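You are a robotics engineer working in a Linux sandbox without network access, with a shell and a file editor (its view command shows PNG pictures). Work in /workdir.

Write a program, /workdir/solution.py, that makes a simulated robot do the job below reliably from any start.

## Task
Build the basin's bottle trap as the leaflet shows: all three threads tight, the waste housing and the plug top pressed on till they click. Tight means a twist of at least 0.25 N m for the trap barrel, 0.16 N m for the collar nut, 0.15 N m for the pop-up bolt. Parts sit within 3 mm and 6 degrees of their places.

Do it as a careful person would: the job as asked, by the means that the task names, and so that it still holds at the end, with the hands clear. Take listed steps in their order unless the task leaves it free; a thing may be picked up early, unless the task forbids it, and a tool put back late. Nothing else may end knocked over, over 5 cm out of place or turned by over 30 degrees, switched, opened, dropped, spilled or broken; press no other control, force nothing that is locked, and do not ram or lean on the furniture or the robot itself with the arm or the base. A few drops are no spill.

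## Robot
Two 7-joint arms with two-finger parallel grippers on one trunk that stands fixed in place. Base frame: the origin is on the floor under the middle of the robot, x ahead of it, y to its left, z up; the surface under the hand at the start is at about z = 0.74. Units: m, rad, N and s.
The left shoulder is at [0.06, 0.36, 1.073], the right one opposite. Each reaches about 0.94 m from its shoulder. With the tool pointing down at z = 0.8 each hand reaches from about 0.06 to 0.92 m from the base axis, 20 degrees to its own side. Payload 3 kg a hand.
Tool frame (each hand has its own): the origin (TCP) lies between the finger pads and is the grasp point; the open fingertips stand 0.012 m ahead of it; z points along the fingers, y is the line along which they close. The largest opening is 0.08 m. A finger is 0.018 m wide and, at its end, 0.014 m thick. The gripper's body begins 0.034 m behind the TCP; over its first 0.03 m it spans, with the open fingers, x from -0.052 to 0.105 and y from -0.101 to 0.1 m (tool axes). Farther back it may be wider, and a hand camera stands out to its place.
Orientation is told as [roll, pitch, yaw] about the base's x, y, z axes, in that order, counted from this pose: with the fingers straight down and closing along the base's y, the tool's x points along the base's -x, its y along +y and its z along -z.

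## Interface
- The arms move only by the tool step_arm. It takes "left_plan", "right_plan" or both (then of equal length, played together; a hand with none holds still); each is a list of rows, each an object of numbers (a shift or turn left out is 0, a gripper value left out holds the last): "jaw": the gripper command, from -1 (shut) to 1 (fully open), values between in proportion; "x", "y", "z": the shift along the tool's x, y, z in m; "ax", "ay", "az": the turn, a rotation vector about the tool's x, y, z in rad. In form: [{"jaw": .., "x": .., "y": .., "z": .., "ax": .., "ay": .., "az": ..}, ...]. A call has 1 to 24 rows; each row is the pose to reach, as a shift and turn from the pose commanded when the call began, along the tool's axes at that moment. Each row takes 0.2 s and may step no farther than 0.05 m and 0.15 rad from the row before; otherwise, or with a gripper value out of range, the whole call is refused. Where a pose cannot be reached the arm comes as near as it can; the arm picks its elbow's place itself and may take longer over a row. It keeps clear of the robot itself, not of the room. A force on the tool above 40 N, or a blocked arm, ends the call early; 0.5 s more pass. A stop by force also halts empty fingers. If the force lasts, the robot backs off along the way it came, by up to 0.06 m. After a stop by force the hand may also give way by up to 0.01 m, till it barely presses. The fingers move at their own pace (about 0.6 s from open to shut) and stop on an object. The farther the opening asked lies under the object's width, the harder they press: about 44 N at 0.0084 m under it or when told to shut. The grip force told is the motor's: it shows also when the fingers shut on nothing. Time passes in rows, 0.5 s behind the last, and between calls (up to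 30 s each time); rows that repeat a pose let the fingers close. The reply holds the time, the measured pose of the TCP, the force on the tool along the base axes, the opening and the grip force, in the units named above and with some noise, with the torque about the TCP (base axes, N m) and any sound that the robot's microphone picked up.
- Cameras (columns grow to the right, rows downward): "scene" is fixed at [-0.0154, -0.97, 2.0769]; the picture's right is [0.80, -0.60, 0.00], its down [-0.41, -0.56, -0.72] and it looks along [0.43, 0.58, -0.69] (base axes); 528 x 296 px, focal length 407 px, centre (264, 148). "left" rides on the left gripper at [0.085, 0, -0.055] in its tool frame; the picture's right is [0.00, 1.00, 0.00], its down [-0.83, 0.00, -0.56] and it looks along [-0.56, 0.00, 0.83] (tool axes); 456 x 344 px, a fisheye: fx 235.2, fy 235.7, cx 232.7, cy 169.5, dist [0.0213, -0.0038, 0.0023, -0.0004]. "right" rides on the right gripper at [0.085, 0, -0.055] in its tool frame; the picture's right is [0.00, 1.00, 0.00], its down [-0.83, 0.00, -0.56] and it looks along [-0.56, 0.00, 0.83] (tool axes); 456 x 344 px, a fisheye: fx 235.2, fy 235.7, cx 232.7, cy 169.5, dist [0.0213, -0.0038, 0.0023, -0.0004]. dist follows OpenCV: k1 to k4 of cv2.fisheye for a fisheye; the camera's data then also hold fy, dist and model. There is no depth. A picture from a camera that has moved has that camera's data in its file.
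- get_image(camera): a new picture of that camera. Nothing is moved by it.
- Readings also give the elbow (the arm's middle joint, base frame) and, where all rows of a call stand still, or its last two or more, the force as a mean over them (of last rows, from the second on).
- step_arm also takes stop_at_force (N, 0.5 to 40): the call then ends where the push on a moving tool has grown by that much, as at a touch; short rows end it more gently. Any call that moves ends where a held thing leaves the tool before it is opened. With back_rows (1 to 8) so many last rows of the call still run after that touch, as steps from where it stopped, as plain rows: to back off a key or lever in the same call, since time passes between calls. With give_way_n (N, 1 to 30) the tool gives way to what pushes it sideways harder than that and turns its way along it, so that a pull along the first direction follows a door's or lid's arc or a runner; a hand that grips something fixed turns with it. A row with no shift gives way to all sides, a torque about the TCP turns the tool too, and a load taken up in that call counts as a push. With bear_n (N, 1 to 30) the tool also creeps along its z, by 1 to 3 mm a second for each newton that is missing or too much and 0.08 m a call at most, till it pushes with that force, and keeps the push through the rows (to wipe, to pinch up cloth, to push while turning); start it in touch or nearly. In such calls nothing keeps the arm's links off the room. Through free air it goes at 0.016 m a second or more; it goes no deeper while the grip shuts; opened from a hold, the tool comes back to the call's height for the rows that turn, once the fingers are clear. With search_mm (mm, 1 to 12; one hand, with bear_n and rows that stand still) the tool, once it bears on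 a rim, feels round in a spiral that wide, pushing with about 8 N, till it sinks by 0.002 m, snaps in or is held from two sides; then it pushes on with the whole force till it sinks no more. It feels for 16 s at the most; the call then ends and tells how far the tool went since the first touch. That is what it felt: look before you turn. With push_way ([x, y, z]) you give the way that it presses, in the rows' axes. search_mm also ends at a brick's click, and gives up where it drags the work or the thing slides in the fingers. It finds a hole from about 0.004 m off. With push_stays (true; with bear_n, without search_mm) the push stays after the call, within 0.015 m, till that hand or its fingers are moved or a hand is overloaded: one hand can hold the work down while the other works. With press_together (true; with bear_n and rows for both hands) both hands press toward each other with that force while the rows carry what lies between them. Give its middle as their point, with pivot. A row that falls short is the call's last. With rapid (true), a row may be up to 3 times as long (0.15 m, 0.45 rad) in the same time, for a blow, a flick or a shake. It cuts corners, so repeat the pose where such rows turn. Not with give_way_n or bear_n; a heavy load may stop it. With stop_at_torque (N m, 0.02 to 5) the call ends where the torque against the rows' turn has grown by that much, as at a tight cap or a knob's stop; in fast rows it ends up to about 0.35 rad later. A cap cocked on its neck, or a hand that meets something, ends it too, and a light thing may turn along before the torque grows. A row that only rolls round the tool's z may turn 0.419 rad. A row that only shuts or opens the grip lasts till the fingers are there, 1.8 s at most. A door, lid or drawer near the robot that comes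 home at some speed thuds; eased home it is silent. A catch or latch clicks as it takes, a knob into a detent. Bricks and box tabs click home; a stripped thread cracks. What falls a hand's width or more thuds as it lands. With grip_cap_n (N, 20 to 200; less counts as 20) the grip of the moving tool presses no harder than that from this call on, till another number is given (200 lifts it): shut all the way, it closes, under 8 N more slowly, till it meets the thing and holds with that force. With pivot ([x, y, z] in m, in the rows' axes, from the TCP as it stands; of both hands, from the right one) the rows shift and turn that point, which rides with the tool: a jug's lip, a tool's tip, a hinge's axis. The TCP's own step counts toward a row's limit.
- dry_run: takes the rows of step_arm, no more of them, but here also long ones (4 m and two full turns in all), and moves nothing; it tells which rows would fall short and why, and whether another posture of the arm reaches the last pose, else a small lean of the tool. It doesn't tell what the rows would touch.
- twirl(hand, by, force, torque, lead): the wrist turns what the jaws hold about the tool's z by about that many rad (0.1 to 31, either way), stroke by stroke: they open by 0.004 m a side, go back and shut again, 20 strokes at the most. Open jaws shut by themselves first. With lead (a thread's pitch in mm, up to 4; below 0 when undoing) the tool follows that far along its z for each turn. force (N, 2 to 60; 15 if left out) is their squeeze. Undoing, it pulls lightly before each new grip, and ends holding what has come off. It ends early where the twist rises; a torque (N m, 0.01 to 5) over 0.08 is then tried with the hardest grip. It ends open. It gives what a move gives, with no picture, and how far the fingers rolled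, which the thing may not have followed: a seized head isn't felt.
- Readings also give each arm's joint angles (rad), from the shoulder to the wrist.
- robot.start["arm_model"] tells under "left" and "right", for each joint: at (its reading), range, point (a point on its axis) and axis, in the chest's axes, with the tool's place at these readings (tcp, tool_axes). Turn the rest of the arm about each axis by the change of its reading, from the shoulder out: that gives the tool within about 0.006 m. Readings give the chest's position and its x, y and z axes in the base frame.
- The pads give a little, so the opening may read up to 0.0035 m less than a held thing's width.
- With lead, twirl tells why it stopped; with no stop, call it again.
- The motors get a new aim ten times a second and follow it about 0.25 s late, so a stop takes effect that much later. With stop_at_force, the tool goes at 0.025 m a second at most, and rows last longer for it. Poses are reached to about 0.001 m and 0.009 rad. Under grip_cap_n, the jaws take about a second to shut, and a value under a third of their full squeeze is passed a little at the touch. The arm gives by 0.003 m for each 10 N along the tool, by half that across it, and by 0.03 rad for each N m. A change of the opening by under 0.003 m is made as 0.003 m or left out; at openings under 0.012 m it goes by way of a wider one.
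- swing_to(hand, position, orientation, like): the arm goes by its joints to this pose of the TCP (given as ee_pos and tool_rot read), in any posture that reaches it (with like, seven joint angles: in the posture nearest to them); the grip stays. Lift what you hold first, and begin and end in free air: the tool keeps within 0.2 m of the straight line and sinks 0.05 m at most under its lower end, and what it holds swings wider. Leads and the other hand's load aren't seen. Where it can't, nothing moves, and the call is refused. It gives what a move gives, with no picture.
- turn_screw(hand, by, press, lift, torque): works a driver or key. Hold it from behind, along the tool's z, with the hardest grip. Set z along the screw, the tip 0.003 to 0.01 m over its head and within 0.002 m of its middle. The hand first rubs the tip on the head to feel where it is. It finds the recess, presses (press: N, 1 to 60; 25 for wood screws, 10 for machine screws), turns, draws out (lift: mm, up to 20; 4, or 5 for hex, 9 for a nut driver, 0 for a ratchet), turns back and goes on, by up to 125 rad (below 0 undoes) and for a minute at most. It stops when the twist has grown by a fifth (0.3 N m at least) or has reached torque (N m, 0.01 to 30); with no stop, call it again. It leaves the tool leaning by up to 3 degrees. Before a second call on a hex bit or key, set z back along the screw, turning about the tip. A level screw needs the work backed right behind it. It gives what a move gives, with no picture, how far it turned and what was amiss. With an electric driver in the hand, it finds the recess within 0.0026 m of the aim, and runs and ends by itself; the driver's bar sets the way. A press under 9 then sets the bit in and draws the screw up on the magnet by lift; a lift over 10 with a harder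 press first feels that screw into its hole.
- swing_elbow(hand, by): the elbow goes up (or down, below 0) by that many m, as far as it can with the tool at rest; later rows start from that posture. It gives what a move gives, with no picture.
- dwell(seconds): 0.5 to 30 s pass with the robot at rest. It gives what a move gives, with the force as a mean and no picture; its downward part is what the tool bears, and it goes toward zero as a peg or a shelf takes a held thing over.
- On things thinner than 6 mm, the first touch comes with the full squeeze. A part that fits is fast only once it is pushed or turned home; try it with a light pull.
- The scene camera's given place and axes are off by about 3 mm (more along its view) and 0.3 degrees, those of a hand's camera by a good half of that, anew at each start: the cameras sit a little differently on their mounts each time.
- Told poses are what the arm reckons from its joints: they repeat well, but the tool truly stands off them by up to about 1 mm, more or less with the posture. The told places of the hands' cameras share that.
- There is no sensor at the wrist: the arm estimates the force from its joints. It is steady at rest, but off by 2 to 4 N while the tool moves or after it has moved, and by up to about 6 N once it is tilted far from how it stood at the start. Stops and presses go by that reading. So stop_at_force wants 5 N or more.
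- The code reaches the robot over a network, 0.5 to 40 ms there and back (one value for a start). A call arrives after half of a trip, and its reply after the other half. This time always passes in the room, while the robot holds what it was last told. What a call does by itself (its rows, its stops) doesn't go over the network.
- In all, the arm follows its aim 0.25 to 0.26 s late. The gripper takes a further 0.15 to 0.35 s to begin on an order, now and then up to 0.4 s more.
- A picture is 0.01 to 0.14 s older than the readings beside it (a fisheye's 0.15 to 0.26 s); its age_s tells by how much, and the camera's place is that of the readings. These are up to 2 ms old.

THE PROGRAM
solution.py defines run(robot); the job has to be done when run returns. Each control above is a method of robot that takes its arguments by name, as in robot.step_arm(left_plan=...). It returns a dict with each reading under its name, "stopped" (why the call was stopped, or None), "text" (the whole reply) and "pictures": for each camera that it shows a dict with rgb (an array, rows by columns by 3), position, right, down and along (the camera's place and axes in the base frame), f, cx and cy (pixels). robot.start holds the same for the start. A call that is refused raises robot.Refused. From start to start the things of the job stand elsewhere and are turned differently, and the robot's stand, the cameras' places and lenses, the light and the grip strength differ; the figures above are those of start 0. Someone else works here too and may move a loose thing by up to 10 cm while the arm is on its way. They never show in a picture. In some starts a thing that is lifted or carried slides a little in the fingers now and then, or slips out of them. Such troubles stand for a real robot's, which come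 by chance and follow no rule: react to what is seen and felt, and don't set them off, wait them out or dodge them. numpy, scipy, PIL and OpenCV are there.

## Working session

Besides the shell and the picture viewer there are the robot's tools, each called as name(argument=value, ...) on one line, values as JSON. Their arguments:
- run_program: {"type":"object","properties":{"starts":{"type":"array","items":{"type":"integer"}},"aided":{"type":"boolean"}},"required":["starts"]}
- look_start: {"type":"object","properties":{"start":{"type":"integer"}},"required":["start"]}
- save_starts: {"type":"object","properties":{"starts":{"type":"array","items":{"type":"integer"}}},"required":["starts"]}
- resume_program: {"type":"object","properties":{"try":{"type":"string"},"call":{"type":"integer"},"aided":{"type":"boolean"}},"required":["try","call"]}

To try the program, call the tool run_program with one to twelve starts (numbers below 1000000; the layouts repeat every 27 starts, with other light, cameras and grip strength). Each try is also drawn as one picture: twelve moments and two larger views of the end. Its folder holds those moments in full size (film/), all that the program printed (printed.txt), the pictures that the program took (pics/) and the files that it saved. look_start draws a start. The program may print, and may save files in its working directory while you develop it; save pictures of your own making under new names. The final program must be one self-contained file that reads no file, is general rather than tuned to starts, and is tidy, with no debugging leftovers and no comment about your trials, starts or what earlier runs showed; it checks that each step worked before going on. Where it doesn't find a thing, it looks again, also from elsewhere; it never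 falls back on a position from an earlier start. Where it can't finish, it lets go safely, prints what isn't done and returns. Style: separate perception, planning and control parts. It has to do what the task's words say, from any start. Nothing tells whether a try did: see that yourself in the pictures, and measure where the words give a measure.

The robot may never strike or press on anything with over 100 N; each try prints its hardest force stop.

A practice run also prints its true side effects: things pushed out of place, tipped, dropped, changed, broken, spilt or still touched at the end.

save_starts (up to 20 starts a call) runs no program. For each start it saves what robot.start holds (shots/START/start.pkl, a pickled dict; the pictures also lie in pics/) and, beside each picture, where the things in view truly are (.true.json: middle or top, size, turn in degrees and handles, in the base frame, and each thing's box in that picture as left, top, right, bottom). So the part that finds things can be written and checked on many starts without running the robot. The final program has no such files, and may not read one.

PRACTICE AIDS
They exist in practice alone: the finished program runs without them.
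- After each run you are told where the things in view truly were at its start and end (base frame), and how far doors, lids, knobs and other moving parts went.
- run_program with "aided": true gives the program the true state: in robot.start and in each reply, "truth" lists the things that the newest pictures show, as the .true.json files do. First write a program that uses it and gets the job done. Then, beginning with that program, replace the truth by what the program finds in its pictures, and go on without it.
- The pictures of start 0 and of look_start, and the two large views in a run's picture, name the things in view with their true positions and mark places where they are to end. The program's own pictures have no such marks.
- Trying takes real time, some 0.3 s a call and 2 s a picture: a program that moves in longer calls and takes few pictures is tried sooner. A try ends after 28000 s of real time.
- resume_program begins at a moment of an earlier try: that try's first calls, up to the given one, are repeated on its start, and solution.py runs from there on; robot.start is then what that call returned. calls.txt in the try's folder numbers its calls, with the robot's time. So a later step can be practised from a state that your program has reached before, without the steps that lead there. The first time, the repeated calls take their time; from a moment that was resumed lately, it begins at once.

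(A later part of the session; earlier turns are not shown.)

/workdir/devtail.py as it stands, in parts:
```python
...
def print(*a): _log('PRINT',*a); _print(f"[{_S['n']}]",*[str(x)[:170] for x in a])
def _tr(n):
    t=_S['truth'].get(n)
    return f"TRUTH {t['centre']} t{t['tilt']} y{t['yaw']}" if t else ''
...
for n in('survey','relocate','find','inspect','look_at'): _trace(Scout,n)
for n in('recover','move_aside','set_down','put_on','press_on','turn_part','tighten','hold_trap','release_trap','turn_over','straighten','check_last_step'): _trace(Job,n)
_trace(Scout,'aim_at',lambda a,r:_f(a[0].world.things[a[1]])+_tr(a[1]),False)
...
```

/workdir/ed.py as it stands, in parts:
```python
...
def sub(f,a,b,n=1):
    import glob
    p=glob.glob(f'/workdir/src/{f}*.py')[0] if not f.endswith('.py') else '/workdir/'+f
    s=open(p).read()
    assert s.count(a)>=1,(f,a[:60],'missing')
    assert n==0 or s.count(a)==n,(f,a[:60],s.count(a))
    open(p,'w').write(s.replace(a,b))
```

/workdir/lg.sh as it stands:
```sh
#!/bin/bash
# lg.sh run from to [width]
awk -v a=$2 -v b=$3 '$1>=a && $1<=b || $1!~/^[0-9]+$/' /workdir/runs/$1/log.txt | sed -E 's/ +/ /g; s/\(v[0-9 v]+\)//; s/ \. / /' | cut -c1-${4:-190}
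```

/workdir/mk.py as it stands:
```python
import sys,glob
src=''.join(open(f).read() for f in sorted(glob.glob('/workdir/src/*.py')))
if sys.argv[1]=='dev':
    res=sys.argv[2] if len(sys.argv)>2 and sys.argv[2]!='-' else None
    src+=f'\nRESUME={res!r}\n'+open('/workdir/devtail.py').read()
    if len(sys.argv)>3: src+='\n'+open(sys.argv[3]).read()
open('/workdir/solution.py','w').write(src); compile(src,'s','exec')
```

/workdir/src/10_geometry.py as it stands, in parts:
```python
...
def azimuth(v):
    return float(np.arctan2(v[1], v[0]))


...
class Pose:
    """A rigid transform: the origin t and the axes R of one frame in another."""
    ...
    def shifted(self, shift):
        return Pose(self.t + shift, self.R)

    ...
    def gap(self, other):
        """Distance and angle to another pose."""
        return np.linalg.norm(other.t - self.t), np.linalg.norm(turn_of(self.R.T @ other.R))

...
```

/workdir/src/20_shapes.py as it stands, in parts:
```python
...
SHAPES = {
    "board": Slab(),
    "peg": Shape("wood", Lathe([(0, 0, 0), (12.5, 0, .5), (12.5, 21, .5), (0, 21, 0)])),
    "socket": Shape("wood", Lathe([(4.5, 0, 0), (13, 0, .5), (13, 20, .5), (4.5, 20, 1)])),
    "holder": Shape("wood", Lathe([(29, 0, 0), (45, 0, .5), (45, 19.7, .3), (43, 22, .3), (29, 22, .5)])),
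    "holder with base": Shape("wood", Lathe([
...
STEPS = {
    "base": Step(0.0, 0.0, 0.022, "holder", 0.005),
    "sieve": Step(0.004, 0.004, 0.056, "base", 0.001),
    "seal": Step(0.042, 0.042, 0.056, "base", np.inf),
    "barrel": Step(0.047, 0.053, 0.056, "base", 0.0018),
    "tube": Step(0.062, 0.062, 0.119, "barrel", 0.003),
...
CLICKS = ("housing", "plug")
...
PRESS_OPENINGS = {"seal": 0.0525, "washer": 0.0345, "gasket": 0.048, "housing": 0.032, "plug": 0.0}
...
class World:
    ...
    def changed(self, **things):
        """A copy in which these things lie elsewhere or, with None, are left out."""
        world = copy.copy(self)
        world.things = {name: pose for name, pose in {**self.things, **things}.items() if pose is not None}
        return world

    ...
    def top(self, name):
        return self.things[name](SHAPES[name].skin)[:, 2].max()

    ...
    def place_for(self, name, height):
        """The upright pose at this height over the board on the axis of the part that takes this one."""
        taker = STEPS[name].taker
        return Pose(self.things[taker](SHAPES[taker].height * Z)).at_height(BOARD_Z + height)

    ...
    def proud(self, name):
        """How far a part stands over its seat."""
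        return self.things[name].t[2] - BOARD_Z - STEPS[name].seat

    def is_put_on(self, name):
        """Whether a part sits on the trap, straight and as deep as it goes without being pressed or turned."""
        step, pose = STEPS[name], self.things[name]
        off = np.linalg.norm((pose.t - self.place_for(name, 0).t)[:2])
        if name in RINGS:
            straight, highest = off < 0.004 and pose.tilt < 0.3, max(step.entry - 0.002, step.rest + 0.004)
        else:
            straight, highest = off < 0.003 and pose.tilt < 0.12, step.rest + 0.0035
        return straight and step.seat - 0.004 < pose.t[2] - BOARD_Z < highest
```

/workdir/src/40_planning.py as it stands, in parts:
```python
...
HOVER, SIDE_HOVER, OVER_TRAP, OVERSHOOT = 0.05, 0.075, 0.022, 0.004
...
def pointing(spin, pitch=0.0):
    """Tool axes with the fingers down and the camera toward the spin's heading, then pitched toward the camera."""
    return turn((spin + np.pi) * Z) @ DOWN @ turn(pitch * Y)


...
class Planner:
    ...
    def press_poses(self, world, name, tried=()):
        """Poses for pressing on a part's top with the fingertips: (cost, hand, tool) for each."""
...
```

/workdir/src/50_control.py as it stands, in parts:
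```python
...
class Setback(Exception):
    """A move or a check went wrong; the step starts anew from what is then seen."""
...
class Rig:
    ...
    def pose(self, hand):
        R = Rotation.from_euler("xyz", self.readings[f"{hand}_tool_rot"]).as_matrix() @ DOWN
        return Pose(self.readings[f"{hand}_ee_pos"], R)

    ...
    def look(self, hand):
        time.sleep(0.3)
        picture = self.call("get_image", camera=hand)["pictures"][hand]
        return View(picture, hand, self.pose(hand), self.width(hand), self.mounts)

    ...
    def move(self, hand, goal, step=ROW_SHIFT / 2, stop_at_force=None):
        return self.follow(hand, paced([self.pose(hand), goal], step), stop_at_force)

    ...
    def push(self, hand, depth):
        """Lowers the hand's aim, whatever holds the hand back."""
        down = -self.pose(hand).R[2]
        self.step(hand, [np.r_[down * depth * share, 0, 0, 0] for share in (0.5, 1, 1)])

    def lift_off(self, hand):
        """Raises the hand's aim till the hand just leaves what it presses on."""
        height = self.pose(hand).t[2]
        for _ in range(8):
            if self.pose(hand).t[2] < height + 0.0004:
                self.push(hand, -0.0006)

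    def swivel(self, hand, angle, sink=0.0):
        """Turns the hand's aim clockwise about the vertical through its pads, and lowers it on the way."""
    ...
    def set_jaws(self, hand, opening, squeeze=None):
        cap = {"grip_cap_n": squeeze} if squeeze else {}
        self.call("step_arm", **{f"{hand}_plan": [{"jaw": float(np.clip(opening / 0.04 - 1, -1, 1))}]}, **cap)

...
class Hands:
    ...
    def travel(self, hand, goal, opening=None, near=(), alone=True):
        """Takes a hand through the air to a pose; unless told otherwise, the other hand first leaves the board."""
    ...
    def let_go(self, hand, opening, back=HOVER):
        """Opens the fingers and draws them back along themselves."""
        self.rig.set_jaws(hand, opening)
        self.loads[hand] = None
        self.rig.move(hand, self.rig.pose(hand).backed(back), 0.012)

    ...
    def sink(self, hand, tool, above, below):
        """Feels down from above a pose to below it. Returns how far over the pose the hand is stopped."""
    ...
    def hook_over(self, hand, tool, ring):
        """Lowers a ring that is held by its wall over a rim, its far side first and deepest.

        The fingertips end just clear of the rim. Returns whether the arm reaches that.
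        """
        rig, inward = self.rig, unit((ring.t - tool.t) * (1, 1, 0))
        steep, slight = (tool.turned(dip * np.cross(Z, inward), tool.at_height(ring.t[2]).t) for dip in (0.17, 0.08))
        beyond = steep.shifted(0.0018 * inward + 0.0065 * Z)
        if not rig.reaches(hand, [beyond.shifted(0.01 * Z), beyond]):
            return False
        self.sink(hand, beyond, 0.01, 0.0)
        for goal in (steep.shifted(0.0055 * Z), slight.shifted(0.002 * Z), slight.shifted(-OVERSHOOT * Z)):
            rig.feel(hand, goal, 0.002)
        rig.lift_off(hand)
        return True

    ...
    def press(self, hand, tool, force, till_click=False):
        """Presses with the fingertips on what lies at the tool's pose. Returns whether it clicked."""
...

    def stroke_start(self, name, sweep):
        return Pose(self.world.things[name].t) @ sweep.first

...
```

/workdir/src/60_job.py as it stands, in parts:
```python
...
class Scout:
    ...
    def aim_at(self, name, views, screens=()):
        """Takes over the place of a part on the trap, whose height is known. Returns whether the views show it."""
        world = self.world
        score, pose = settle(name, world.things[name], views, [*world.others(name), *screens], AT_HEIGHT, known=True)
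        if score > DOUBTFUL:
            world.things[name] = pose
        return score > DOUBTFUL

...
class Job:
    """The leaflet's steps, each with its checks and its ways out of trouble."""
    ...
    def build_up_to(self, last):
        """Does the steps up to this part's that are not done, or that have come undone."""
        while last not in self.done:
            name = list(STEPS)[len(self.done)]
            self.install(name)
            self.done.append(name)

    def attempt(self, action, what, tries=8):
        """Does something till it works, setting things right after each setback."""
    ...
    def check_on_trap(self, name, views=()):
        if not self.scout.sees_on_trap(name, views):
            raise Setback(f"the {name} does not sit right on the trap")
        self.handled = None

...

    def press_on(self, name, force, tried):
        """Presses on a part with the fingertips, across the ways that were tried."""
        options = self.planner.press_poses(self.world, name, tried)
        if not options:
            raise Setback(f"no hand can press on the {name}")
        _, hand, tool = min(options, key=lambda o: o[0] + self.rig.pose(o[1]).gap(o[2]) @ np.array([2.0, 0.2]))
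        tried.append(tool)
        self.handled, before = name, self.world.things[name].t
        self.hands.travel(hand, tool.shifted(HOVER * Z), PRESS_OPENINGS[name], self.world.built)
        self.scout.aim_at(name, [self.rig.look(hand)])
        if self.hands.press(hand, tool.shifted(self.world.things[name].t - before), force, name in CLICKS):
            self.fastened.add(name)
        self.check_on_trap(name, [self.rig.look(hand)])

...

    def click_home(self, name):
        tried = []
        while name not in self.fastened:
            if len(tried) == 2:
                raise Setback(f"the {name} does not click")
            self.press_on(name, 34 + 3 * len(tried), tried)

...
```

resume_program(try="045_start25", call=362, aided=true)

```text
start 25: the program ran to its end; ended at 576 s after 16 calls; force stops 0; side effects: none; picture: runs/047_start25/film.png
truly, at the start (base frame, m): hair sieve middle [0.746, -0.137, 0.777], turned 169.0 degrees; base seal middle [0.672, 0.105, 0.759], turned -90.0 degrees; dip tube middle [0.892, 0.386, 0.756], turned 133.0 degrees; tube washer middle [0.746, 0.319, 0.751], turned 34.0 degrees; waste gasket middle [0.672, -0.255, 0.76], turned -90.0 degrees; strainer flange middle [0.817, -0.08, 0.757], turned 3.0 degrees; trap barrel middle [0.768, 0.205, 0.772], turned 164.0 degrees; collar nut middle [0.665, -0.004, 0.758], turned 17.0 degrees; waste housing middle [0.666, -0.107, 0.769], turned -158.0 degrees; pop-up bolt middle [0.717, -0.39, 0.759], turned 77.0 degrees; plug top middle [0.792, -0.36, 0.758], turned 35.0 degrees; trap base middle [0.74, -0.03, 0.776], turned -90.0 degrees; grey draining board middle [0.74, -0.03, 0.755], turned -90.0 degrees
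truly, at the end (base frame, m): base seal middle [0.74, -0.031, 0.792], turned -177.0 degrees; dip tube middle [0.74, -0.031, 0.859], turned 93.0 degrees; tube washer middle [0.74, -0.031, 0.87], turned 50.0 degrees; waste gasket middle [0.672, -0.255, 0.76], turned -90.0 degrees; strainer flange middle [0.77, -0.242, 0.757], turned -13.0 degrees; trap barrel middle [0.757, -0.027, 0.831], turned 13.0 degrees; collar nut middle [0.665, -0.004, 0.758], turned 17.0 degrees; waste housing middle [0.666, -0.107, 0.769], turned -158.0 degrees; pop-up bolt middle [0.717, -0.39, 0.759], turned 77.0 degrees; plug top middle [0.792, -0.36, 0.758], turned 35.0 degrees; trap base middle [0.74, -0.031, 0.776], turned 169.0 degrees; grey draining board middle [0.74, -0.03, 0.755], turned -90.0 degrees; bottle trap leaflet middle [1.019, -0.148, 0.873], turned -86.0 degrees; green draining board middle [0.94, 0.034, 0.602], turned 180.0 degrees
[328] TRUTH [0.74, -0.032, 0.905] t19 y47.0
[333] <739.6 -30.7 924.4 t179.8 x15> [-2.8  0.4  1. ] TRUTH [0.74, -0.031, 0.904] t15 y47.0
[335] <739.5 -30.7 922.8 t179.9 x15> [-1.3  0.1  0.2] TRUTH [0.74, -0.031, 0.87] t0 y50.0
[337] <739.9 -30.5 920.6 t179.9 x15> [0.3 0.5 1.3] TRUTH [0.74, -0.031, 0.87] t0 y50.0
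[339] <739.6 -30.4 913.3 t179.9 x15> [-0.7  0.   0.2] TRUTH [0.74, -0.031, 0.87] t0 y50.0
[341] <739.4 -30.9 889.9 t179.9 x15> [-2.4  0.4  0.6] TRUTH [0.74, -0.031, 0.87] t0 y50.0
[341] Stopping: end
```

```bash
cd /workdir; cat > tmp/e.py <<'EOF'
import sys; sys.path.insert(0,'/workdir')
from ed import sub
sub('50','''    def lift_off(self, hand):
        """Raises the hand's aim till the hand just leaves what it presses on."""
        height = self.pose(hand).t[2]
        for _ in range(8):
            if self.pose(hand).t[2] < height + 0.0004:
                self.push(hand, -0.0006)

''','')
sub('50','''        rig.lift_off(hand)
''','')
sub('50','''        The fingertips end just clear of the rim. Returns whether the arm reaches that.
''','''        Returns whether the arm reaches that.
''')
sub('50','''    def stroke_start(self, name, sweep):''','''    def spread(self, hand, tool, opening):
        """Sets the fingertips, less open than this, on what lies at the tool's pose, and opens them there."""
        rig = self.rig
        rig.set_jaws(hand, opening - 0.0085)
        self.sink(hand, tool, 0.01, 0.0)
        rig.set_jaws(hand, opening)
        rig.move(hand, tool.shifted(HOVER * Z), 0.012)

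    def stroke_start(self, name, sweep):''')
sub('20','''            straight, highest = off < 0.004 and pose.tilt < 0.3, max(step.entry - 0.002, step.rest + 0.004)
''','''            straight = off < 0.005 and pose.tilt * SHAPES[name].radius < 0.0095
            highest = max(step.entry - 0.002, step.rest + 0.004)
''')
s=open('/workdir/src/60_job.py').read()
a=s.index('    def press_on('); b=s.index('    def click_home')
new='''    def hover_to_press(self, name, pose, tried, guide):
        """Brings the fingertips over a part in this pose, across the ways tried, and aims them by the guiding part."""
        options = self.planner.press_poses(self.world.changed(**{name: pose}), name, tried)
        if not options:
            raise Setback(f"no hand can press on the {name}")
        _, hand, tool = min(options, key=lambda o: o[0] + self.rig.pose(o[1]).gap(o[2]) @ np.array([2.0, 0.2]))
        self.handled, before = name, self.world.things[guide].t
        self.hands.travel(hand, tool.shifted(HOVER * Z), PRESS_OPENINGS[name], self.world.built)
        self.scout.aim_at(guide, [self.rig.look(hand)])
        return hand, tool.shifted(self.world.things[guide].t - before)

    def press_on(self, name, force, tried):
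        """Presses on a part with the fingertips, across the ways that were tried."""
        hand, tool = self.hover_to_press(name, self.world.things[name], tried, name)
        tried.append(tool)
        if self.hands.press(hand, tool, force, name in CLICKS):
            self.fastened.add(name)
        self.check_on_trap(name, [self.rig.look(hand)])

    def unhook(self, name):
        """Draws the high side of a ring that hangs askew outward, off the rim."""
        step, crosswise = STEPS[name], Pose(R=pointing(azimuth(self.world.things[name].axis)))
        hand, tool = self.hover_to_press(name, self.world.place_for(name, step.entry - 0.004), [crosswise] * 2, step.taker)
        self.hands.spread(hand, tool, PRESS_OPENINGS[name])
        self.check_on_trap(name, [self.rig.look(hand)])

    def seat_ring(self, name):
        world, tried = self.world, []
        for tries_left in (4, 3, 2, 1, 0):
            if world.proud(name) < 0.0018 and world.things[name].tilt < 0.07:
                return
            if not tries_left:
                raise Setback(f"the {name} does not go down to its seat")
            if name == "washer" and world.top(name) > world.top("tube") + 0.002:
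                self.unhook(name)
            else:
                self.press_on(name, 8 + 4 * len(tried), tried)

'''
open('/workdir/src/60_job.py','w').write(s[:a]+new+s[b:])
EOF
python tmp/e.py; sed -i "s/'press_on','turn_part'/'press_on','unhook','turn_part'/" devtail.py; sed -n 1,75p src/10_geometry.py | grep -n 'class Pose' -A12
cat > extra_w.py <<'EOF'
def EXTRA(job):
    job.attempt(lambda:job.build_up_to('washer'),'w',2); job.rig.look('left'); print(_tr('washer'),_tr('tube'))
    raise Setback('end')
Job.finish=lambda s:None
EOF
python mk.py dev /workdir/runs/040_start25/state325.pkl extra_w.py
```

```text
70:class Pose:
71-    """A rigid transform: the origin t and the axes R of one frame in another."""
72-
73-    def __init__(self, t=(0, 0, 0), R=np.eye(3)):
74-        self.t, self.R = np.array(t, float), np.array(R, float)
75-
```

resume_program(try="040_start25", call=325, aided=true)

```text
start 25: the program ran to its end; ended at 565 s after 36 calls; force stops 0; side effects: none; picture: runs/048_start25/film.png
truly, at the start (base frame, m): hair sieve middle [0.746, -0.137, 0.777], turned 169.0 degrees; base seal middle [0.672, 0.105, 0.759], turned -90.0 degrees; dip tube middle [0.892, 0.386, 0.756], turned 133.0 degrees; tube washer middle [0.746, 0.319, 0.751], turned 34.0 degrees; waste gasket middle [0.672, -0.255, 0.76], turned -90.0 degrees; strainer flange middle [0.817, -0.08, 0.757], turned 3.0 degrees; trap barrel middle [0.768, 0.205, 0.772], turned 164.0 degrees; collar nut middle [0.665, -0.004, 0.758], turned 17.0 degrees; waste housing middle [0.666, -0.107, 0.769], turned -158.0 degrees; pop-up bolt middle [0.717, -0.39, 0.759], turned 77.0 degrees; plug top middle [0.792, -0.36, 0.758], turned 35.0 degrees; trap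 base middle [0.74, -0.03, 0.776], turned -90.0 degrees; grey draining board middle [0.74, -0.03, 0.755], turned -90.0 degrees
truly, at the end (base frame, m): base seal middle [0.74, -0.031, 0.792], turned -177.0 degrees; dip tube middle [0.74, -0.031, 0.859], turned 93.0 degrees; tube washer middle [0.74, -0.031, 0.87], turned 52.0 degrees; waste gasket middle [0.672, -0.255, 0.76], turned -90.0 degrees; strainer flange middle [0.77, -0.242, 0.757], turned -13.0 degrees; trap barrel middle [0.757, -0.027, 0.831], turned 13.0 degrees; collar nut middle [0.665, -0.004, 0.758], turned 17.0 degrees; waste housing middle [0.666, -0.107, 0.769], turned -158.0 degrees; pop-up bolt middle [0.717, -0.39, 0.759], turned 77.0 degrees; plug top middle [0.792, -0.36, 0.758], turned 35.0 degrees; trap base middle [0.74, -0.031, 0.776], turned 169.0 degrees; grey draining board middle [0.74, -0.03, 0.755], turned -90.0 degrees; bottle trap leaflet middle [1.019, -0.148, 0.873], turned -86.0 degrees; green draining board middle [0.94, 0.034, 0.602], turned 180.0 degrees
[361] TRUTH [0.74, -0.031, 0.87] t0 y52.0 TRUTH [0.74, -0.031, 0.859] t0 y93.0
[361] Stopping: end
```

```bash
cd /workdir; ./lg.sh 048_start25 345 450 200| grep -v '_leave\|look_at\|swing\|travel'
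```

```text
 346 542 feel left <735.7 -18.7 936.4 t170.2 x15> -> 0.0004273 at<735.3 -18.8 936.2 t170.3 x14> F[-0.6, -0.2, -1.8] 
 348 544 feel left <735.7 -18.7 926.4 t170.2 x15> 0.003 -> 0.0003968 at<735.8 -18.9 926.1 t170.3 x15> F[-1.3, 1.0, 0.8] 
 348 544 sink left <735.7 -18.7 926.4 t170.2 x15> 0.01 0 -> -0.0002896 
 349 545 feel left <735.2 -16.9 925.4 t170.2 x15> 0.002 -> 0.0004562 at<735.3 -17.1 925.8 t170.3 x15> F[-1.6, -1.0, -0.8] 
 350 546 feel left <734.8 -15.6 922.1 t175.3 x15> 0.002 -> 0.0007961 at<734.6 -15.2 921.4 t175.4 x15> F[-0.3, 0.0, -1.6] 
 352 550 feel left <734.8 -15.6 916.1 t175.3 x15> 0.002 -> 0.004646 at<734.9 -15.9 920.7 t175.7 x15> F[0.1, 0.7, 0.8] 
 352 550 let_go left 0.0125
 360 564 fit_on_trap washer  -> (0.5569 <739.2 -31.4 866.2 t0.1 x-0>) mid[0.7392, -0.0314, 0.8696] TRUTH [0.74, -0.031, 0.87] t0 y52.0 
 361 564 PRINT TRUTH [0.74, -0.031, 0.87] t0 y52.0 TRUTH [0.74, -0.031, 0.859] t0 y93.0
 361 564 PRINT Stopping: end
```

```bash
cd /workdir; cat src/30_perception.py
```

```text
# ======================================================================
# Perception
# ======================================================================

SURE, DOUBTFUL = 0.56, 0.36
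# The trap's own rims bear out some parts even where they are missing; these need a higher score there.
SEEN_ON_TRAP = {"tube": 0.5, "nut": 0.44, "housing": 0.45, "flange": 0.58, "plug": 0.48}
TINTED = ("green", "blue", "red", "brass")
STILL = np.zeros((1, 3))
# How far a fit may shift and turn a thing: a loose one, one on its floor, one that rests level there,
# one on the trap, and one on the trap whose height is known.
FREE = (0.004, 0.004, 0.004, 0.15, 0.15, 0.15)
GROUNDED = (0.004, 0.004, 0.0002, 0.05, 0.05, 0.15)
FLAT = (0.004, 0.004, 0.0002, 0.002, 0.002, 0.15)
ON_TRAP = (0.002, 0.002, 0.002, 0.015, 0.015, 0.1)
AT_HEIGHT = (0.002, 0.002, 0.0003, 0.01, 0.01, 0.1)


class View:
    """A hand camera's picture with the camera's model and the hand's pose."""

    BINS = 12

    def __init__(self, picture, hand, tool, opening, mounts):
        self.hand, self.tool, self.opening, self.mounts = hand, tool, opening, mounts
        u, _, v = np.linalg.svd(np.array([picture["right"], picture["down"], picture["along"]], float).T)
        self.told = Pose(picture["position"], u @ v)
        self.focal = np.array([picture["f"], picture.get("fy", picture["f"])])
        self.centre = np.array([picture["cx"], picture["cy"]])
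        self.distortion = np.r_[picture["dist"][::-1], 1.0]
        image = cv2.GaussianBlur(np.asarray(picture["rgb"], np.float32), (0, 0), 0.6)
        self.size = image.shape[:2]
        self.open_to = self._sight_range()
        sample = image[self.open_to > 1][::5] + 10
        image /= np.median(sample / sample.mean(axis=1, keepdims=True), axis=0)
        red, green, blue = np.moveaxis(image, 2, 0)
        self.light = (red + green + blue) / 3
        self.warm, self.leafy = (red - blue) / (3 * self.light + 30), (green - (red + blue) / 2) / (3 * self.light + 30)
        self._kept = {}

    @property
    def camera(self):
        return self.told @ self.mounts[self.hand]

    def seen_from(self, frame):
        """The same view in another frame."""
        view = copy.copy(self)
        view.told, view.tool = frame.inverse() @ self.told, frame.inverse() @ self.tool
        return view

    def project(self, points):
        p = self.camera.local(points)
        aside = np.sqrt(p[..., 0] ** 2 + p[..., 1] ** 2) + 1e-12
        angle = np.minimum(np.arctan2(aside, p[..., 2]), 1.6)
        scale = angle * np.polyval(self.distortion, angle * angle) / aside
        return p[..., :2] * scale[..., None] * self.focal + self.centre

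    def slopes(self, points):
        """How the pixels move with the points: one 3 by 2 matrix a point."""
        return (self.project(points[:, None] + 1e-5 * np.eye(3)) - self.project(points)[:, None]) / 1e-5

    def _sight_range(self):
        """For each pixel, how far the view is free of the hand itself."""
        free = np.full(self.size, 9.0, np.float32)
        half = self.opening / 2
        blocks = [[(-0.01, 0.019, y, y + 0.021, -0.06, -0.035)] for y in np.arange(-0.105, 0.1, 0.021)]
        for side in (-1, 1):
            pad = (-0.009, 0.009, side * half, side * (half + 0.013), -0.007, 0.012)
            knuckle = (-0.008, 0.008, side * (half + 0.005), side * (half + 0.016), -0.012, -0.005)
            root = (-0.008, 0.008, side * (half + 0.016), side * (half + 0.03), -0.04, -0.028)
            blocks += [[pad], [knuckle, root]]
        for boxes in blocks:
            corners = self.tool(np.array([(x, y, z) for b in boxes for x in b[:2] for y in b[2:4] for z in b[4:]]))
            hull = cv2.convexHull(np.rint(self.project(corners)).astype(np.int32))
            cv2.fillConvexPoly(free, hull, float(np.linalg.norm(corners - self.camera.t, axis=1).min()))
        v, u = np.indices(self.size)
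        free[np.hypot((u - self.centre[0]) / self.focal[0], (v - self.centre[1]) / self.focal[1]) > 1.1] = 0
        free[[0, -1]], free[:, [0, -1]] = 0, 0
        return cv2.erode(free, np.ones((5, 5), np.uint8))

    def spots(self, points):
        """The flat index of each point's pixel, and whether the camera sees that far there."""
        pixels = (self.project(points) + 0.5).astype(np.int32)
        index = pixels[..., 1].clip(0, self.size[0] - 1) * self.size[1] + pixels[..., 0].clip(0, self.size[1] - 1)
        ray = points - self.camera.t
        return index, self.open_to.take(index) ** 2 > np.einsum("...i,...i", ray, ray)

    def shows(self, points):
        return self.spots(points)[1]

    def _keep(self, key, make):
        if key not in self._kept:
            self._kept[key] = make()
        return self._kept[key]

    def features(self, tinted):
        """The picture's channels, weighted for a thing that stands out by its hue or by its brightness."""
        weights = (0.25, 150, 150) if tinted else (1, 60, 60)
        return self._keep(("features", tinted),
                          lambda: np.dstack([self.light, self.warm, self.leafy]) * np.float32(weights))

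    def edge_maps(self, tinted):
        """How much each pixel's neighbourhood looks like an edge, for each direction of the edge's normal."""
        def make():
            gx, gy = (cv2.Sobel(self.features(tinted), cv2.CV_32F, *order) / 8 for order in ((1, 0), (0, 1)))
            xx, xy, yy = (gx * gx).sum(axis=2), (gx * gy).sum(axis=2), (gy * gy).sum(axis=2)
            strength, angle = np.sqrt(xx + yy), 0.5 * np.arctan2(2 * xy, xx - yy)
            v, u = np.indices(self.size, np.float32)
            sure = np.clip((strength - 1.5) / (8 if tinted else 5), 0, 1)
            for side in (-1, 1):
                sure *= strength >= cv2.remap(strength, u + side * np.cos(angle), v + side * np.sin(angle),
                                              cv2.INTER_LINEAR)
            layers = [sure * np.maximum(np.cos(2 * angle - 2 * np.pi * k / self.BINS), 0) ** 3
                      for k in range(self.BINS)]
            maps = np.array([cv2.GaussianBlur(cv2.dilate(layer, np.ones((3, 3))), (0, 0), 0.8) for layer in layers])
            return (maps - 0.7 * np.roll(maps, self.BINS // 2, axis=0)).astype(np.float16)
        return self._keep(("edges", tinted), make)

    def colour_map(self, colour):
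        """Which pixels may belong to a thing of this colour."""
        def make():
            warm, leafy = self.warm, self.leafy
            neutral = (np.abs(warm) < 0.09) & (np.abs(leafy) < 0.035)
            return {"green": leafy > 0.06, "blue": warm < -0.12, "red": (leafy < -0.05) & (warm > 0.06),
                    "brass": (warm > 0.13) & (leafy > 0.005), "wood": (warm > 0.08) & (np.abs(leafy) < 0.035),
                    "white": neutral & (self.light > 115), "black": self.light < 70, "neutral": neutral}[colour]
        return self._keep(colour, make)

    def find_edges(self, pixels, normals, reach, tinted):
        """The offset of the likeliest edge along each normal and how clear it is."""
        offsets = np.arange(-reach - 1, reach + 1.01, 0.5)
        along = normals[:, ::-1] * (1, -1)
        profile = 0
        for aside in (-1, 0, 1):
            at = (pixels + aside * along)[:, None] + offsets[:, None] * normals[:, None]
            profile += cv2.remap(self.features(tinted), at.astype(np.float32), None, cv2.INTER_CUBIC) / 3
        slope = np.linalg.norm(profile[:, 2:] - profile[:, :-2], axis=2)
        low, mid, high = slope[:, :-2], slope[:, 1:-1], slope[:, 2:]
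        offsets = offsets[2:-2]
        merit = ((mid >= low) & (mid > high)) * np.sqrt(mid) * np.exp(-0.7 * (offsets / reach) ** 2)
        n, best = np.arange(len(pixels)), merit.argmax(axis=1)
        low, mid, high = low[n, best], mid[n, best], high[n, best]
        fine = 0.25 * (high - low) / np.maximum(2 * mid - low - high, 1e-3)
        return offsets[best] + np.clip(fine, -0.5, 0.5), (merit[n, best] > 0) * np.clip((mid - 1.5) / 8, 0, 1)


class Contour:
    """The edges of a thing that a view should show."""

    def __init__(self, view, name, pose, others=(), spacing=3.0, clipped=True):
        shape, eye = SHAPES[name], view.camera.t
        distance = np.linalg.norm(pose(shape.middle) - eye)
        stride = max(1, int(round(spacing * distance / view.focal[0] / Lathe.STEP)))
        points, tangents, weights, places = shape.edges(pose.local(eye), stride)
        points, tangents = pose(points), tangents @ pose.R.T
        seen = view.shows(points) if clipped else np.ones(len(points), bool)
        for other, place in others:
            if other != name:
                seen &= ~SHAPES[other].hides(place.local(points), place.local(eye))
        self.points, self.places, self.tinted = points[seen], places[seen], shape.colour in TINTED
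        self.pixels, self.slopes = view.project(self.points), view.slopes(self.points)
        along = np.einsum("ni,nij->nj", tangents[seen], self.slopes)
        self.weights = weights[seen] * np.minimum(np.linalg.norm(along, axis=1) * distance / view.focal[0], 1)
        self.normals = unit(along[:, ::-1] * (1, -1))
        angles = np.arctan2(self.normals[:, 1], self.normals[:, 0])
        self.layers = np.rint(angles / np.pi * View.BINS).astype(int) % View.BINS * view.open_to.size


def fit(things, views, spreads, others=(), reaches=(4, 3, 2, 1.5, 1.5), calibrate=False):
    """Moves the things' poses, and with calibrate the cameras' mounts, till their edges meet the pictures'.

    spreads holds, for each thing, how far its shift and turn may lie off the first guess, by base axes.
    Returns the new poses and, for each thing, the share of its edges that were found.
    """
    names, poses, mounts = list(things), dict(things), views[0].mounts
    size, first_mount = 6 * (len(names) + len(HANDS)), 6 * len(names)
    mount_spread = [0.002, 0.002, 0.003, 0.003, 0.003, 0.003] if calibrate else [1e-9] * 6
    stiffness = np.r_[np.concatenate([spreads[n] for n in names]), np.tile(mount_spread, len(HANDS))] ** -2.0
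    drift = np.zeros(size)
    if calibrate:
        drift[first_mount:] = np.concatenate([np.r_[mounts[h].t, turn_of(mounts[h].R)] for h in HANDS])
    for reach in reaches:
        blocks = []
        for k, name in enumerate(names):
            middle = poses[name](SHAPES[name].middle)
            for view in views:
                contour = Contour(view, name, poses[name], [*poses.items(), *others])
                if len(contour.points) < 6:
                    continue
                offset, clear = view.find_edges(contour.pixels, contour.normals, reach, name == "bolt")
                push = np.einsum("nij,nj->ni", contour.slopes, contour.normals)
                row, camera, m = np.zeros((len(push), size)), view.camera, first_mount + 6 * HANDS.index(view.hand)
                row[:, 6 * k:6 * k + 6] = np.c_[push, np.cross(contour.points - middle, push)]
                row[:, m:m + 6] = -np.c_[push @ camera.R, np.cross(contour.points - camera.t, push) @ camera.R]
                blocks.append((row, offset, contour.weights * clear, contour.weights, np.full(len(push), k)))
        if not blocks:
            return poses, dict.fromkeys(names, 0.0)
        rows, offsets, weights, wanted, owners = (np.concatenate(column) for column in zip(*blocks))
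        step = np.zeros(size)
        for width in (reach, reach / 2, reach / 3, reach / 3):
            trust = weights / (1 + ((offsets - rows @ step) / width) ** 2) ** 2
            step = np.linalg.solve((rows.T * trust) @ rows + np.diag(stiffness),
                                   rows.T @ (trust * offsets) - stiffness * drift)
        drift += step
        for name, change in zip(names, step.reshape(-1, 6)):
            poses[name] = poses[name].turned(change[3:], poses[name](SHAPES[name].middle)).shifted(change[:3])
        if calibrate:
            for hand, change in zip(HANDS, step[first_mount:].reshape(-1, 6)):
                mounts[hand] = mounts[hand] @ Pose(change[:3], turn(change[3:]))
    met = np.minimum(2 * weights, wanted) * np.exp(-0.5 * ((offsets - rows @ step) / 0.7) ** 2)
    return poses, {n: met[owners == k].sum() / (wanted[owners == k].sum() + 3) for k, n in enumerate(names)}


def colour_share(name, pose, views, shifts=STILL, others=()):
    """For each shift of the pose, the share of the thing's skin in view that has its colour."""
    shape, matching, in_view = SHAPES[name], 0, 1
    for view in views:
        eye = view.camera.t
        points = shape.skin[(unit(pose.local(eye) - shape.skin) * shape.normals).sum(axis=1) > 0.4]
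        points = pose(points[np.linspace(0, len(points) - 1, 48 if others else 24).astype(int)])
        for thing, place in ((name, pose), *others):
            points = points[~SHAPES[thing].hides(place.local(points), place.local(eye))]
        index, seen = view.spots(points + shifts[:, None])
        matching += (seen & view.colour_map(shape.colour).take(index)).sum(axis=1)
        in_view += seen.sum(axis=1)
    return matching / in_view


def edge_score(name, pose, views, shifts=STILL, turns=STILL, others=(), spacing=3.0):
    """How well the pictures' edges bear out the pose, for each small turn (rows) and each shift (columns)."""
    middle, turns = pose(SHAPES[name].middle), Rotation.from_rotvec(turns).as_matrix()
    found, sought, whole = 0, 0, 1e-9
    for view in views:
        contour = Contour(view, name, pose, others, spacing, clipped=False)
        turned = np.einsum("kij,nj->kni", turns, contour.points - middle) + middle
        index, seen = view.spots(turned[:, None] + shifts[:, None])
        found += (seen * view.edge_maps(contour.tinted).take(index + contour.layers)) @ contour.weights
        sought, whole = sought + seen @ contour.weights, max(whole, contour.weights.sum())
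    return found / (sought + 0.15 * whole)


def colour_factor(share):
    return np.clip(share / 0.4 - 0.4, 0, 1)


def lattice(steps, counts):
    """Vectors that are sums of whole multiples of the steps, up to the counts either way."""
    multiples = np.stack(np.meshgrid(*[np.arange(-n, n + 1) for n in counts]), axis=-1)
    return multiples.reshape(-1, len(counts)) @ np.array(steps)


def sharpen(name, pose, views, others, shift, twist):
    """Tries poses round a guess, twice and finer the second time; shift and twist are the first steps."""
    for scale, spacing in ((1.0, 7.0), (0.4, 5.0)):
        turns = lattice(pose.R.T * twist * scale, (2, 2, 0) if SHAPES[name].round else (2, 1, 1))
        shifts = lattice(np.eye(3) * shift * scale, (3, 3, 2) if scale == 1 else (2, 2, 2))
        score = edge_score(name, pose, views, shifts, turns, others, spacing)
        score *= 1 - 0.01 * np.linalg.norm(turns, axis=1)[:, None] / twist
        k, m = np.unravel_index(score.argmax(), score.shape)
        pose = pose.turned(turns[k], pose(SHAPES[name].middle)).shifted(shifts[m])
    return pose


def settle(name, guess, views, others, spread=FREE, known=False):
    """Fits one thing from a guess. Returns how well the pictures bear the result out, and the pose.

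    The colour counts less for a thing that is known to be there, since the hand may shade it.
    """
    poses, met = fit({name: guess}, views, {name: spread}, others, (3, 2.5, 2, 1.5, 1.5))
    pose = poses[name]
    edges = max(edge_score(name, pose, views, others=others)[0, 0], 0)
    colour = max(colour_factor(colour_share(name, pose, views)[0]), 0.7 * known)
    if SHAPES[name].round:
        pose = Pose(pose.t, axes_from(pose.axis, guess.R[:, 0]))
    return float(np.sqrt(met[name] * edges * colour)), pose


def refit(name, guess, views, world):
    """Fits a loose part near where it was last seen, and sets it on its floor if the pictures allow that."""
    shape, others = SHAPES[name], world.others(name)
    starts = (guess, sharpen(name, guess, views, others, 0.002, 0.06))
    score, pose = max((settle(name, start, views, others, known=True) for start in starts), key=lambda found: found[0])
    middle, level = pose(shape.middle), nearest_rest(name, pose)
    sight = sum(unit(middle - view.camera.t) for view in views)
    choices = [(level, FLAT)] * int(shape.round and pose.gap(Pose(R=level))[1] < 0.2) + [(pose.R, GROUNDED)]
    for R, spread in choices:
        rest = Pose(middle - R @ shape.middle, R)
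        lift = (world.floor(rest(shape.skin), -0.002) - rest(shape.skin)[:, 2]).max()
        if -0.006 < lift < 0.012:
            found = settle(name, rest.shifted(lift * sight / min(sight[2], -0.5)), views, others, spread, known=True)
            if found[0] > (0.75 if lift > 0.002 else 0.9) * score:
                return found
    return score, pose


def fit_held(name, guess, views):
    """Fits a held part near the guess. The first view is the holding hand's; poses are in that tool's frame."""
    views, across = [view.seen_from(views[0].tool) for view in views], 0.001 if name in RINGS else 0.0004
    score, pose = settle(name, guess, views, (), (0.0007, across, 0.0007, 10 * across, 0.03, 0.008), known=True)
    return score, guess.toward(pose, 0.5)


def fit_slid(name, guess, views):
    """Fits a held part that may have slid and swung between the pads; views and poses are as in fit_held."""
    views, across = [view.seen_from(views[0].tool) for view in views], 0.001 if name in RINGS else 0.0004
    shifts = lattice([0.001 * X, 0.001 * Z], (16, 11)) + 0.008 * Z
    shifts = shifts[np.linalg.norm(shifts, axis=1) < 0.019]
    swung = [guess.turned(angle * Y, PAD_CENTRE * Z) for angle in np.arange(-0.7, 0.71, 0.05)]
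    scores = np.array([edge_score(name, pose, views, shifts)[0] for pose in swung])
    k, m = np.unravel_index(scores.argmax(), scores.shape)
    spread = (0.002, across, 0.002, 10 * across, 0.05, 0.008)
    return settle(name, swung[k].shifted(shifts[m]), views, (), spread, known=True)


def fit_on_trap(name, views, world):
    """Fits a part that should sit on the trap's axis, at any height that it may have there and turned any way."""
    step, others, seat = STEPS[name], world.others(name), world.place_for(name, STEPS[name].seat)
    name = "stem" if name == "sieve" else name
    shifts = lattice([0.001 * X, 0.001 * Y, Z], (2, 2, 0))
    shifts = np.concatenate([shifts + z * Z for z in np.arange(0, step.entry - step.seat + 0.003, 0.0015)])
    guesses = [seat] if SHAPES[name].round else spun(seat, np.arange(0, 2 * np.pi, 0.07))
    scores = np.array([edge_score(name, guess, views, shifts, others=others)[0] for guess in guesses])
    k, m = np.unravel_index(scores.argmax(), scores.shape)
    starts = [guesses[k], guesses[k].shifted(shifts[m])]
    best = max((settle(name, start, views, others, ON_TRAP, known=True) for start in starts), key=lambda found: found[0])
    if best[0] < SURE:
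        for start in (starts[1], starts[1].at_height(BOARD_Z + step.entry)):
            askew = settle(name, sharpen(name, start, views, others, 0.003, 0.16), views, others, known=True)
            if askew[0] > 1.25 * best[0]:
                best = askew
    return best[0] * (colour_share(name, best[1], views, others=others)[0] > 0.35), best[1]


def fit_lean(views, world):
    """The turn about its foot by which the trap, believed to stand upright, leans in the holder."""
    leans = lattice([0.015 * X, 0.015 * Y], (10, 10))
    scores = [sum(edge_score(name, world.things[name].turned(lean, world.board.t), views)[0, 0]
                  for name in world.built if name in ("barrel", "nut", "housing")) for lean in leans]
    return leans[np.argmax(scores)]


def thread_ripple(pose, view):
    """How strongly the picture ripples with the pitch of the bolt's thread at the bolt's foot."""
    heights = np.arange(0.002, 0.0105, 0.0001)
    bearings = azimuth(pose.local(view.camera.t)) + np.linspace(-0.9, 0.9, 13)
    points = pose(np.array([[0.004 * heading(b) + z * Z for z in heights] for b in bearings]))
    seen = view.shows(points) & ~SHAPES["bolt"].hides(pose.local(points).reshape(-1, 3),
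                                                      pose.local(view.camera.t)).reshape(points.shape[:2])
    if seen.mean() < 0.5:
        return np.nan
    light = np.log(cv2.remap(view.light, view.project(points).astype(np.float32), None, cv2.INTER_CUBIC).clip(0) + 20)
    light -= cv2.blur(light, (int(round(THREADS["bolt"].pitch / 0.0001)) | 1, 1))
    weights = seen * np.hanning(len(heights))
    waves = np.exp(2j * np.pi * np.outer(heights, np.linspace(0.92, 1.08, 5)) / THREADS["bolt"].pitch)
    lines = (light * weights) @ waves / weights.sum()
    return 100 * max(np.abs(np.exp(1j * lag * bearings) @ lines).max() for lag in np.arange(-3, 3.1, 0.5))


def best_views(views, point, count):
    """The nearest of the views that have the point in their picture."""
    near = [v for v in views if between(unit(point - v.camera.t), v.camera.axis) < 1.0]
    return sorted(near, key=lambda v: np.linalg.norm(point - v.camera.t) + 0.1 * (not v.shows(point)))[:count]


def resting_poses(name, tilt):
    """The thing's poses on a floor at height 0 with its middle over the origin, for a tilt in degrees."""
    shape, level = SHAPES[name], tilt in (0, 180)
    rolls = (0,) if shape.round or level else (np.pi / 2 - 0.19, 0.19 - np.pi / 2)
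    for yaw in np.linspace(0, 2 * np.pi, 1 if shape.round and level else 24, endpoint=False):
        for roll in rolls:
            R = turn(yaw * Z) @ turn(np.radians(tilt) * Y) @ turn(roll * Z)
            middle = R @ shape.middle
            yield Pose([-middle[0], -middle[1], -(shape.skin @ R[2]).min()], R)


def nearest_rest(name, pose):
    """The axes nearest to the pose's with which a part stands or lies on a level floor."""
    up = pose.R[2]
    ups = [rest.R[2] for tilt in set(RESTS[name]) & {0, 90, 180} for rest in resting_poses(name, tilt)]
    if SHAPES[name].round:
        ups = [np.hypot(u[0], u[1]) * heading(azimuth(up)) + u[2] * Z for u in ups]
    best = max(ups, key=lambda u: u @ up)
    return pose.R @ turn(unit(np.cross(best, up)) * between(best, up))


def is_possible(name, pose, world):
    """Whether a thing could rest so: on the floor, and not within another."""
    skin = pose(SHAPES[name].skin)
    above, near = skin[:, 2] - world.floor(skin, -0.004), skin[:, 2] - world.floor(skin, 0.004)
    if above.min() < -0.006 or near.min() > 0.012 or world.at_easel(pose(SHAPES[name].middle)):
        return False
    return all((SHAPES[other].distance(place.local(skin)) < -0.001).mean() < 0.03
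               for other, place in world.others(name))


def patches(name, rest, views, world, low, high):
    """Splits the bounds into patches: a centre, its views and the shifts from it at which the colour fits.

    Patches with much of the thing's colour on the board come first.
    """
    counts = np.ceil((high - low) / 0.11).astype(int)
    size, found = (high - low) / counts, []
    step = 0.003 if SHAPES[name].round and abs(rest.axis[2]) > 0.99 else 0.005
    grid = lattice([step * X, step * Y], (size / 2 / step + 1).astype(int))
    for index in np.ndindex(*counts):
        centre = np.r_[low + (np.array(index) + 0.5) * size, BOARD_Z]
        near = best_views(views, centre, 3)
        if near:
            shifts = grid + (world.floor(centre + grid) - BOARD_Z)[:, None] * Z
            share = colour_share(name, rest.shifted(centre), near, shifts) * ~world.at_easel(centre + shifts)
            for other, _ in world.others(name):
                share *= np.linalg.norm((centre + shifts - world.middle(other))[:, :2], axis=1) > 0.022
            if share.max() > 0.22:
                hope = (share ** 4 * np.where(shifts[:, 2] < -0.004, 0.02, 1)).sum()
                found.append((hope, centre, near, shifts[share > 0.22]))
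    return [patch[1:] for patch in sorted(found, key=lambda patch: -patch[0])]


def guesses_in(name, rests, patch):
    """The likeliest poses in a patch, with their scores."""
    centre, near, shifts = patch
    found = []
    for rest in rests:
        pose = rest.shifted(centre)
        score = edge_score(name, pose, near, shifts, spacing=5.0)[0] * colour_factor(colour_share(name, pose, near, shifts))
        for _ in range(2):
            best = score.argmax()
            found.append((score[best], pose.shifted(shifts[best])))
            score = score * (np.linalg.norm(shifts - shifts[best], axis=1) > 0.015)
    return sorted(found, key=lambda guess: -guess[0])[:4]


def search(name, views, world, low, high, tilts=None, refuted=lambda pose: False):
    """Looks for a thing that rests with its middle within the bounds. Returns the best score and pose."""
    best, others = (0.0, None), world.others(name)
    for tilt in tilts or RESTS[name]:
        rests = list(resting_poses(name, tilt))
        todo, guesses = patches(name, rests[0], views, world, low, high), []
        while todo:
            count = len(todo) if len(rests) == 1 else 1 if best[0] == 0 and len(todo) > 12 else 3
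            guesses += [guess for patch in todo[:count] for guess in guesses_in(name, rests, patch)]
            todo, guesses = todo[count:], sorted(guesses, key=lambda guess: -guess[0])
            for _ in range(6 if len(rests) == 1 or not todo else 2):
                if not guesses or guesses[0][0] < max(0.07, 0.25 * best[0]):
                    break
                guess = guesses.pop(0)[1]
                near = best_views(views, guess(SHAPES[name].middle), 4)
                score, pose = settle(name, sharpen(name, guess, near[:3], others, 0.003, 0.16), near, others)
                if score > best[0] and is_possible(name, pose, world) and not refuted(pose):
                    best = (score, pose)
            if best[0] > SURE:
                return best
    return best


def find_board(views, low, high):
    """The board's pose, from the holder in its middle and its outline; None if it isn't seen."""
    for name in ("holder with base", "holder"):
        score, holder = search(name, views, World(), low, high, (0,))
        if score > 0.27:
            break
    else:
        return None
    guesses = [Pose([*holder.t[:2], BOARD_Z], turn(yaw * Z)) for yaw in np.arange(-0.6, 0.6, 0.008)]
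    board = max(guesses, key=lambda guess: edge_score("board", guess, views)[0, 0])
    board = fit({"board": board}, views, {"board": [0.002, 0.002, 1e-6, 1e-6, 1e-6, 0.02]})[0]["board"]
    return Pose([*holder.t[:2], BOARD_Z], board.R)


def calibrate(views, world):
    """Corrects the cameras' mounts, and the world's things with them, from views of them from many sides."""
    spreads = {name: FLAT if name in ("holder", "base") else FREE for name in world.things}
    things = {name: pose for name, pose in world.things.items() if name not in ("peg", "socket")}
    things = fit(things, views, spreads, reaches=(6, 5, 4, 3, 2, 1.5), calibrate=True)[0]
    world.things.update(things)
    world.set_board(Pose(things["holder"].t, world.board.R).at_height(BOARD_Z))
```

```bash
cd /workdir; cat > extra_w.py <<'EOF'
def EXTRA(job):
    rig,hands,w=job.rig,job.hands,job.world; hand='left'
    hands.let_go(hand,0.0125); w.things['washer']=w.place_for('washer',0.156)
    job.check_on_trap('washer',[rig.look(hand)])
    job.attempt(lambda:job.build_up_to('washer'),'w',2); job.rig.look('left'); print(_tr('washer'),_tr('tube'))
    raise Setback('end')
Job.finish=lambda s:None
EOF
python mk.py dev /workdir/runs/040_start25/state325.pkl extra_w.py
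```

```text
(no output)
```

resume_program(try="045_start25", call=362, aided=true)

```text
start 25: the program ran to its end; ended at 620 s after 40 calls; force stops 0; side effects: none; picture: runs/049_start25/film.png
truly, at the start (base frame, m): hair sieve middle [0.746, -0.137, 0.777], turned 169.0 degrees; base seal middle [0.672, 0.105, 0.759], turned -90.0 degrees; dip tube middle [0.892, 0.386, 0.756], turned 133.0 degrees; tube washer middle [0.746, 0.319, 0.751], turned 34.0 degrees; waste gasket middle [0.672, -0.255, 0.76], turned -90.0 degrees; strainer flange middle [0.817, -0.08, 0.757], turned 3.0 degrees; trap barrel middle [0.768, 0.205, 0.772], turned 164.0 degrees; collar nut middle [0.665, -0.004, 0.758], turned 17.0 degrees; waste housing middle [0.666, -0.107, 0.769], turned -158.0 degrees; pop-up bolt middle [0.717, -0.39, 0.759], turned 77.0 degrees; plug top middle [0.792, -0.36, 0.758], turned 35.0 degrees; trap base middle [0.74, -0.03, 0.776], turned -90.0 degrees; grey draining board middle [0.74, -0.03, 0.755], turned -90.0 degrees
truly, at the end (base frame, m): base seal middle [0.74, -0.031, 0.792], turned -177.0 degrees; dip tube middle [0.74, -0.031, 0.859], turned 92.0 degrees; tube washer middle [0.74, -0.031, 0.87], turned 46.0 degrees; waste gasket middle [0.672, -0.255, 0.76], turned -90.0 degrees; strainer flange middle [0.77, -0.242, 0.757], turned -13.0 degrees; trap barrel middle [0.757, -0.027, 0.831], turned 13.0 degrees; collar nut middle [0.665, -0.004, 0.758], turned 17.0 degrees; waste housing middle [0.666, -0.107, 0.769], turned -158.0 degrees; pop-up bolt middle [0.717, -0.39, 0.759], turned 77.0 degrees; plug top middle [0.792, -0.36, 0.758], turned 35.0 degrees; trap base middle [0.74, -0.031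, 0.776], turned 169.0 degrees; grey draining board middle [0.74, -0.03, 0.755], turned -90.0 degrees; bottle trap leaflet middle [1.019, -0.148, 0.873], turned -86.0 degrees; green draining board middle [0.94, 0.034, 0.602], turned 180.0 degrees
[365] TRUTH [0.74, -0.031, 0.87] t0 y46.0 TRUTH [0.74, -0.031, 0.859] t0 y92.0
[365] Stopping: end
```

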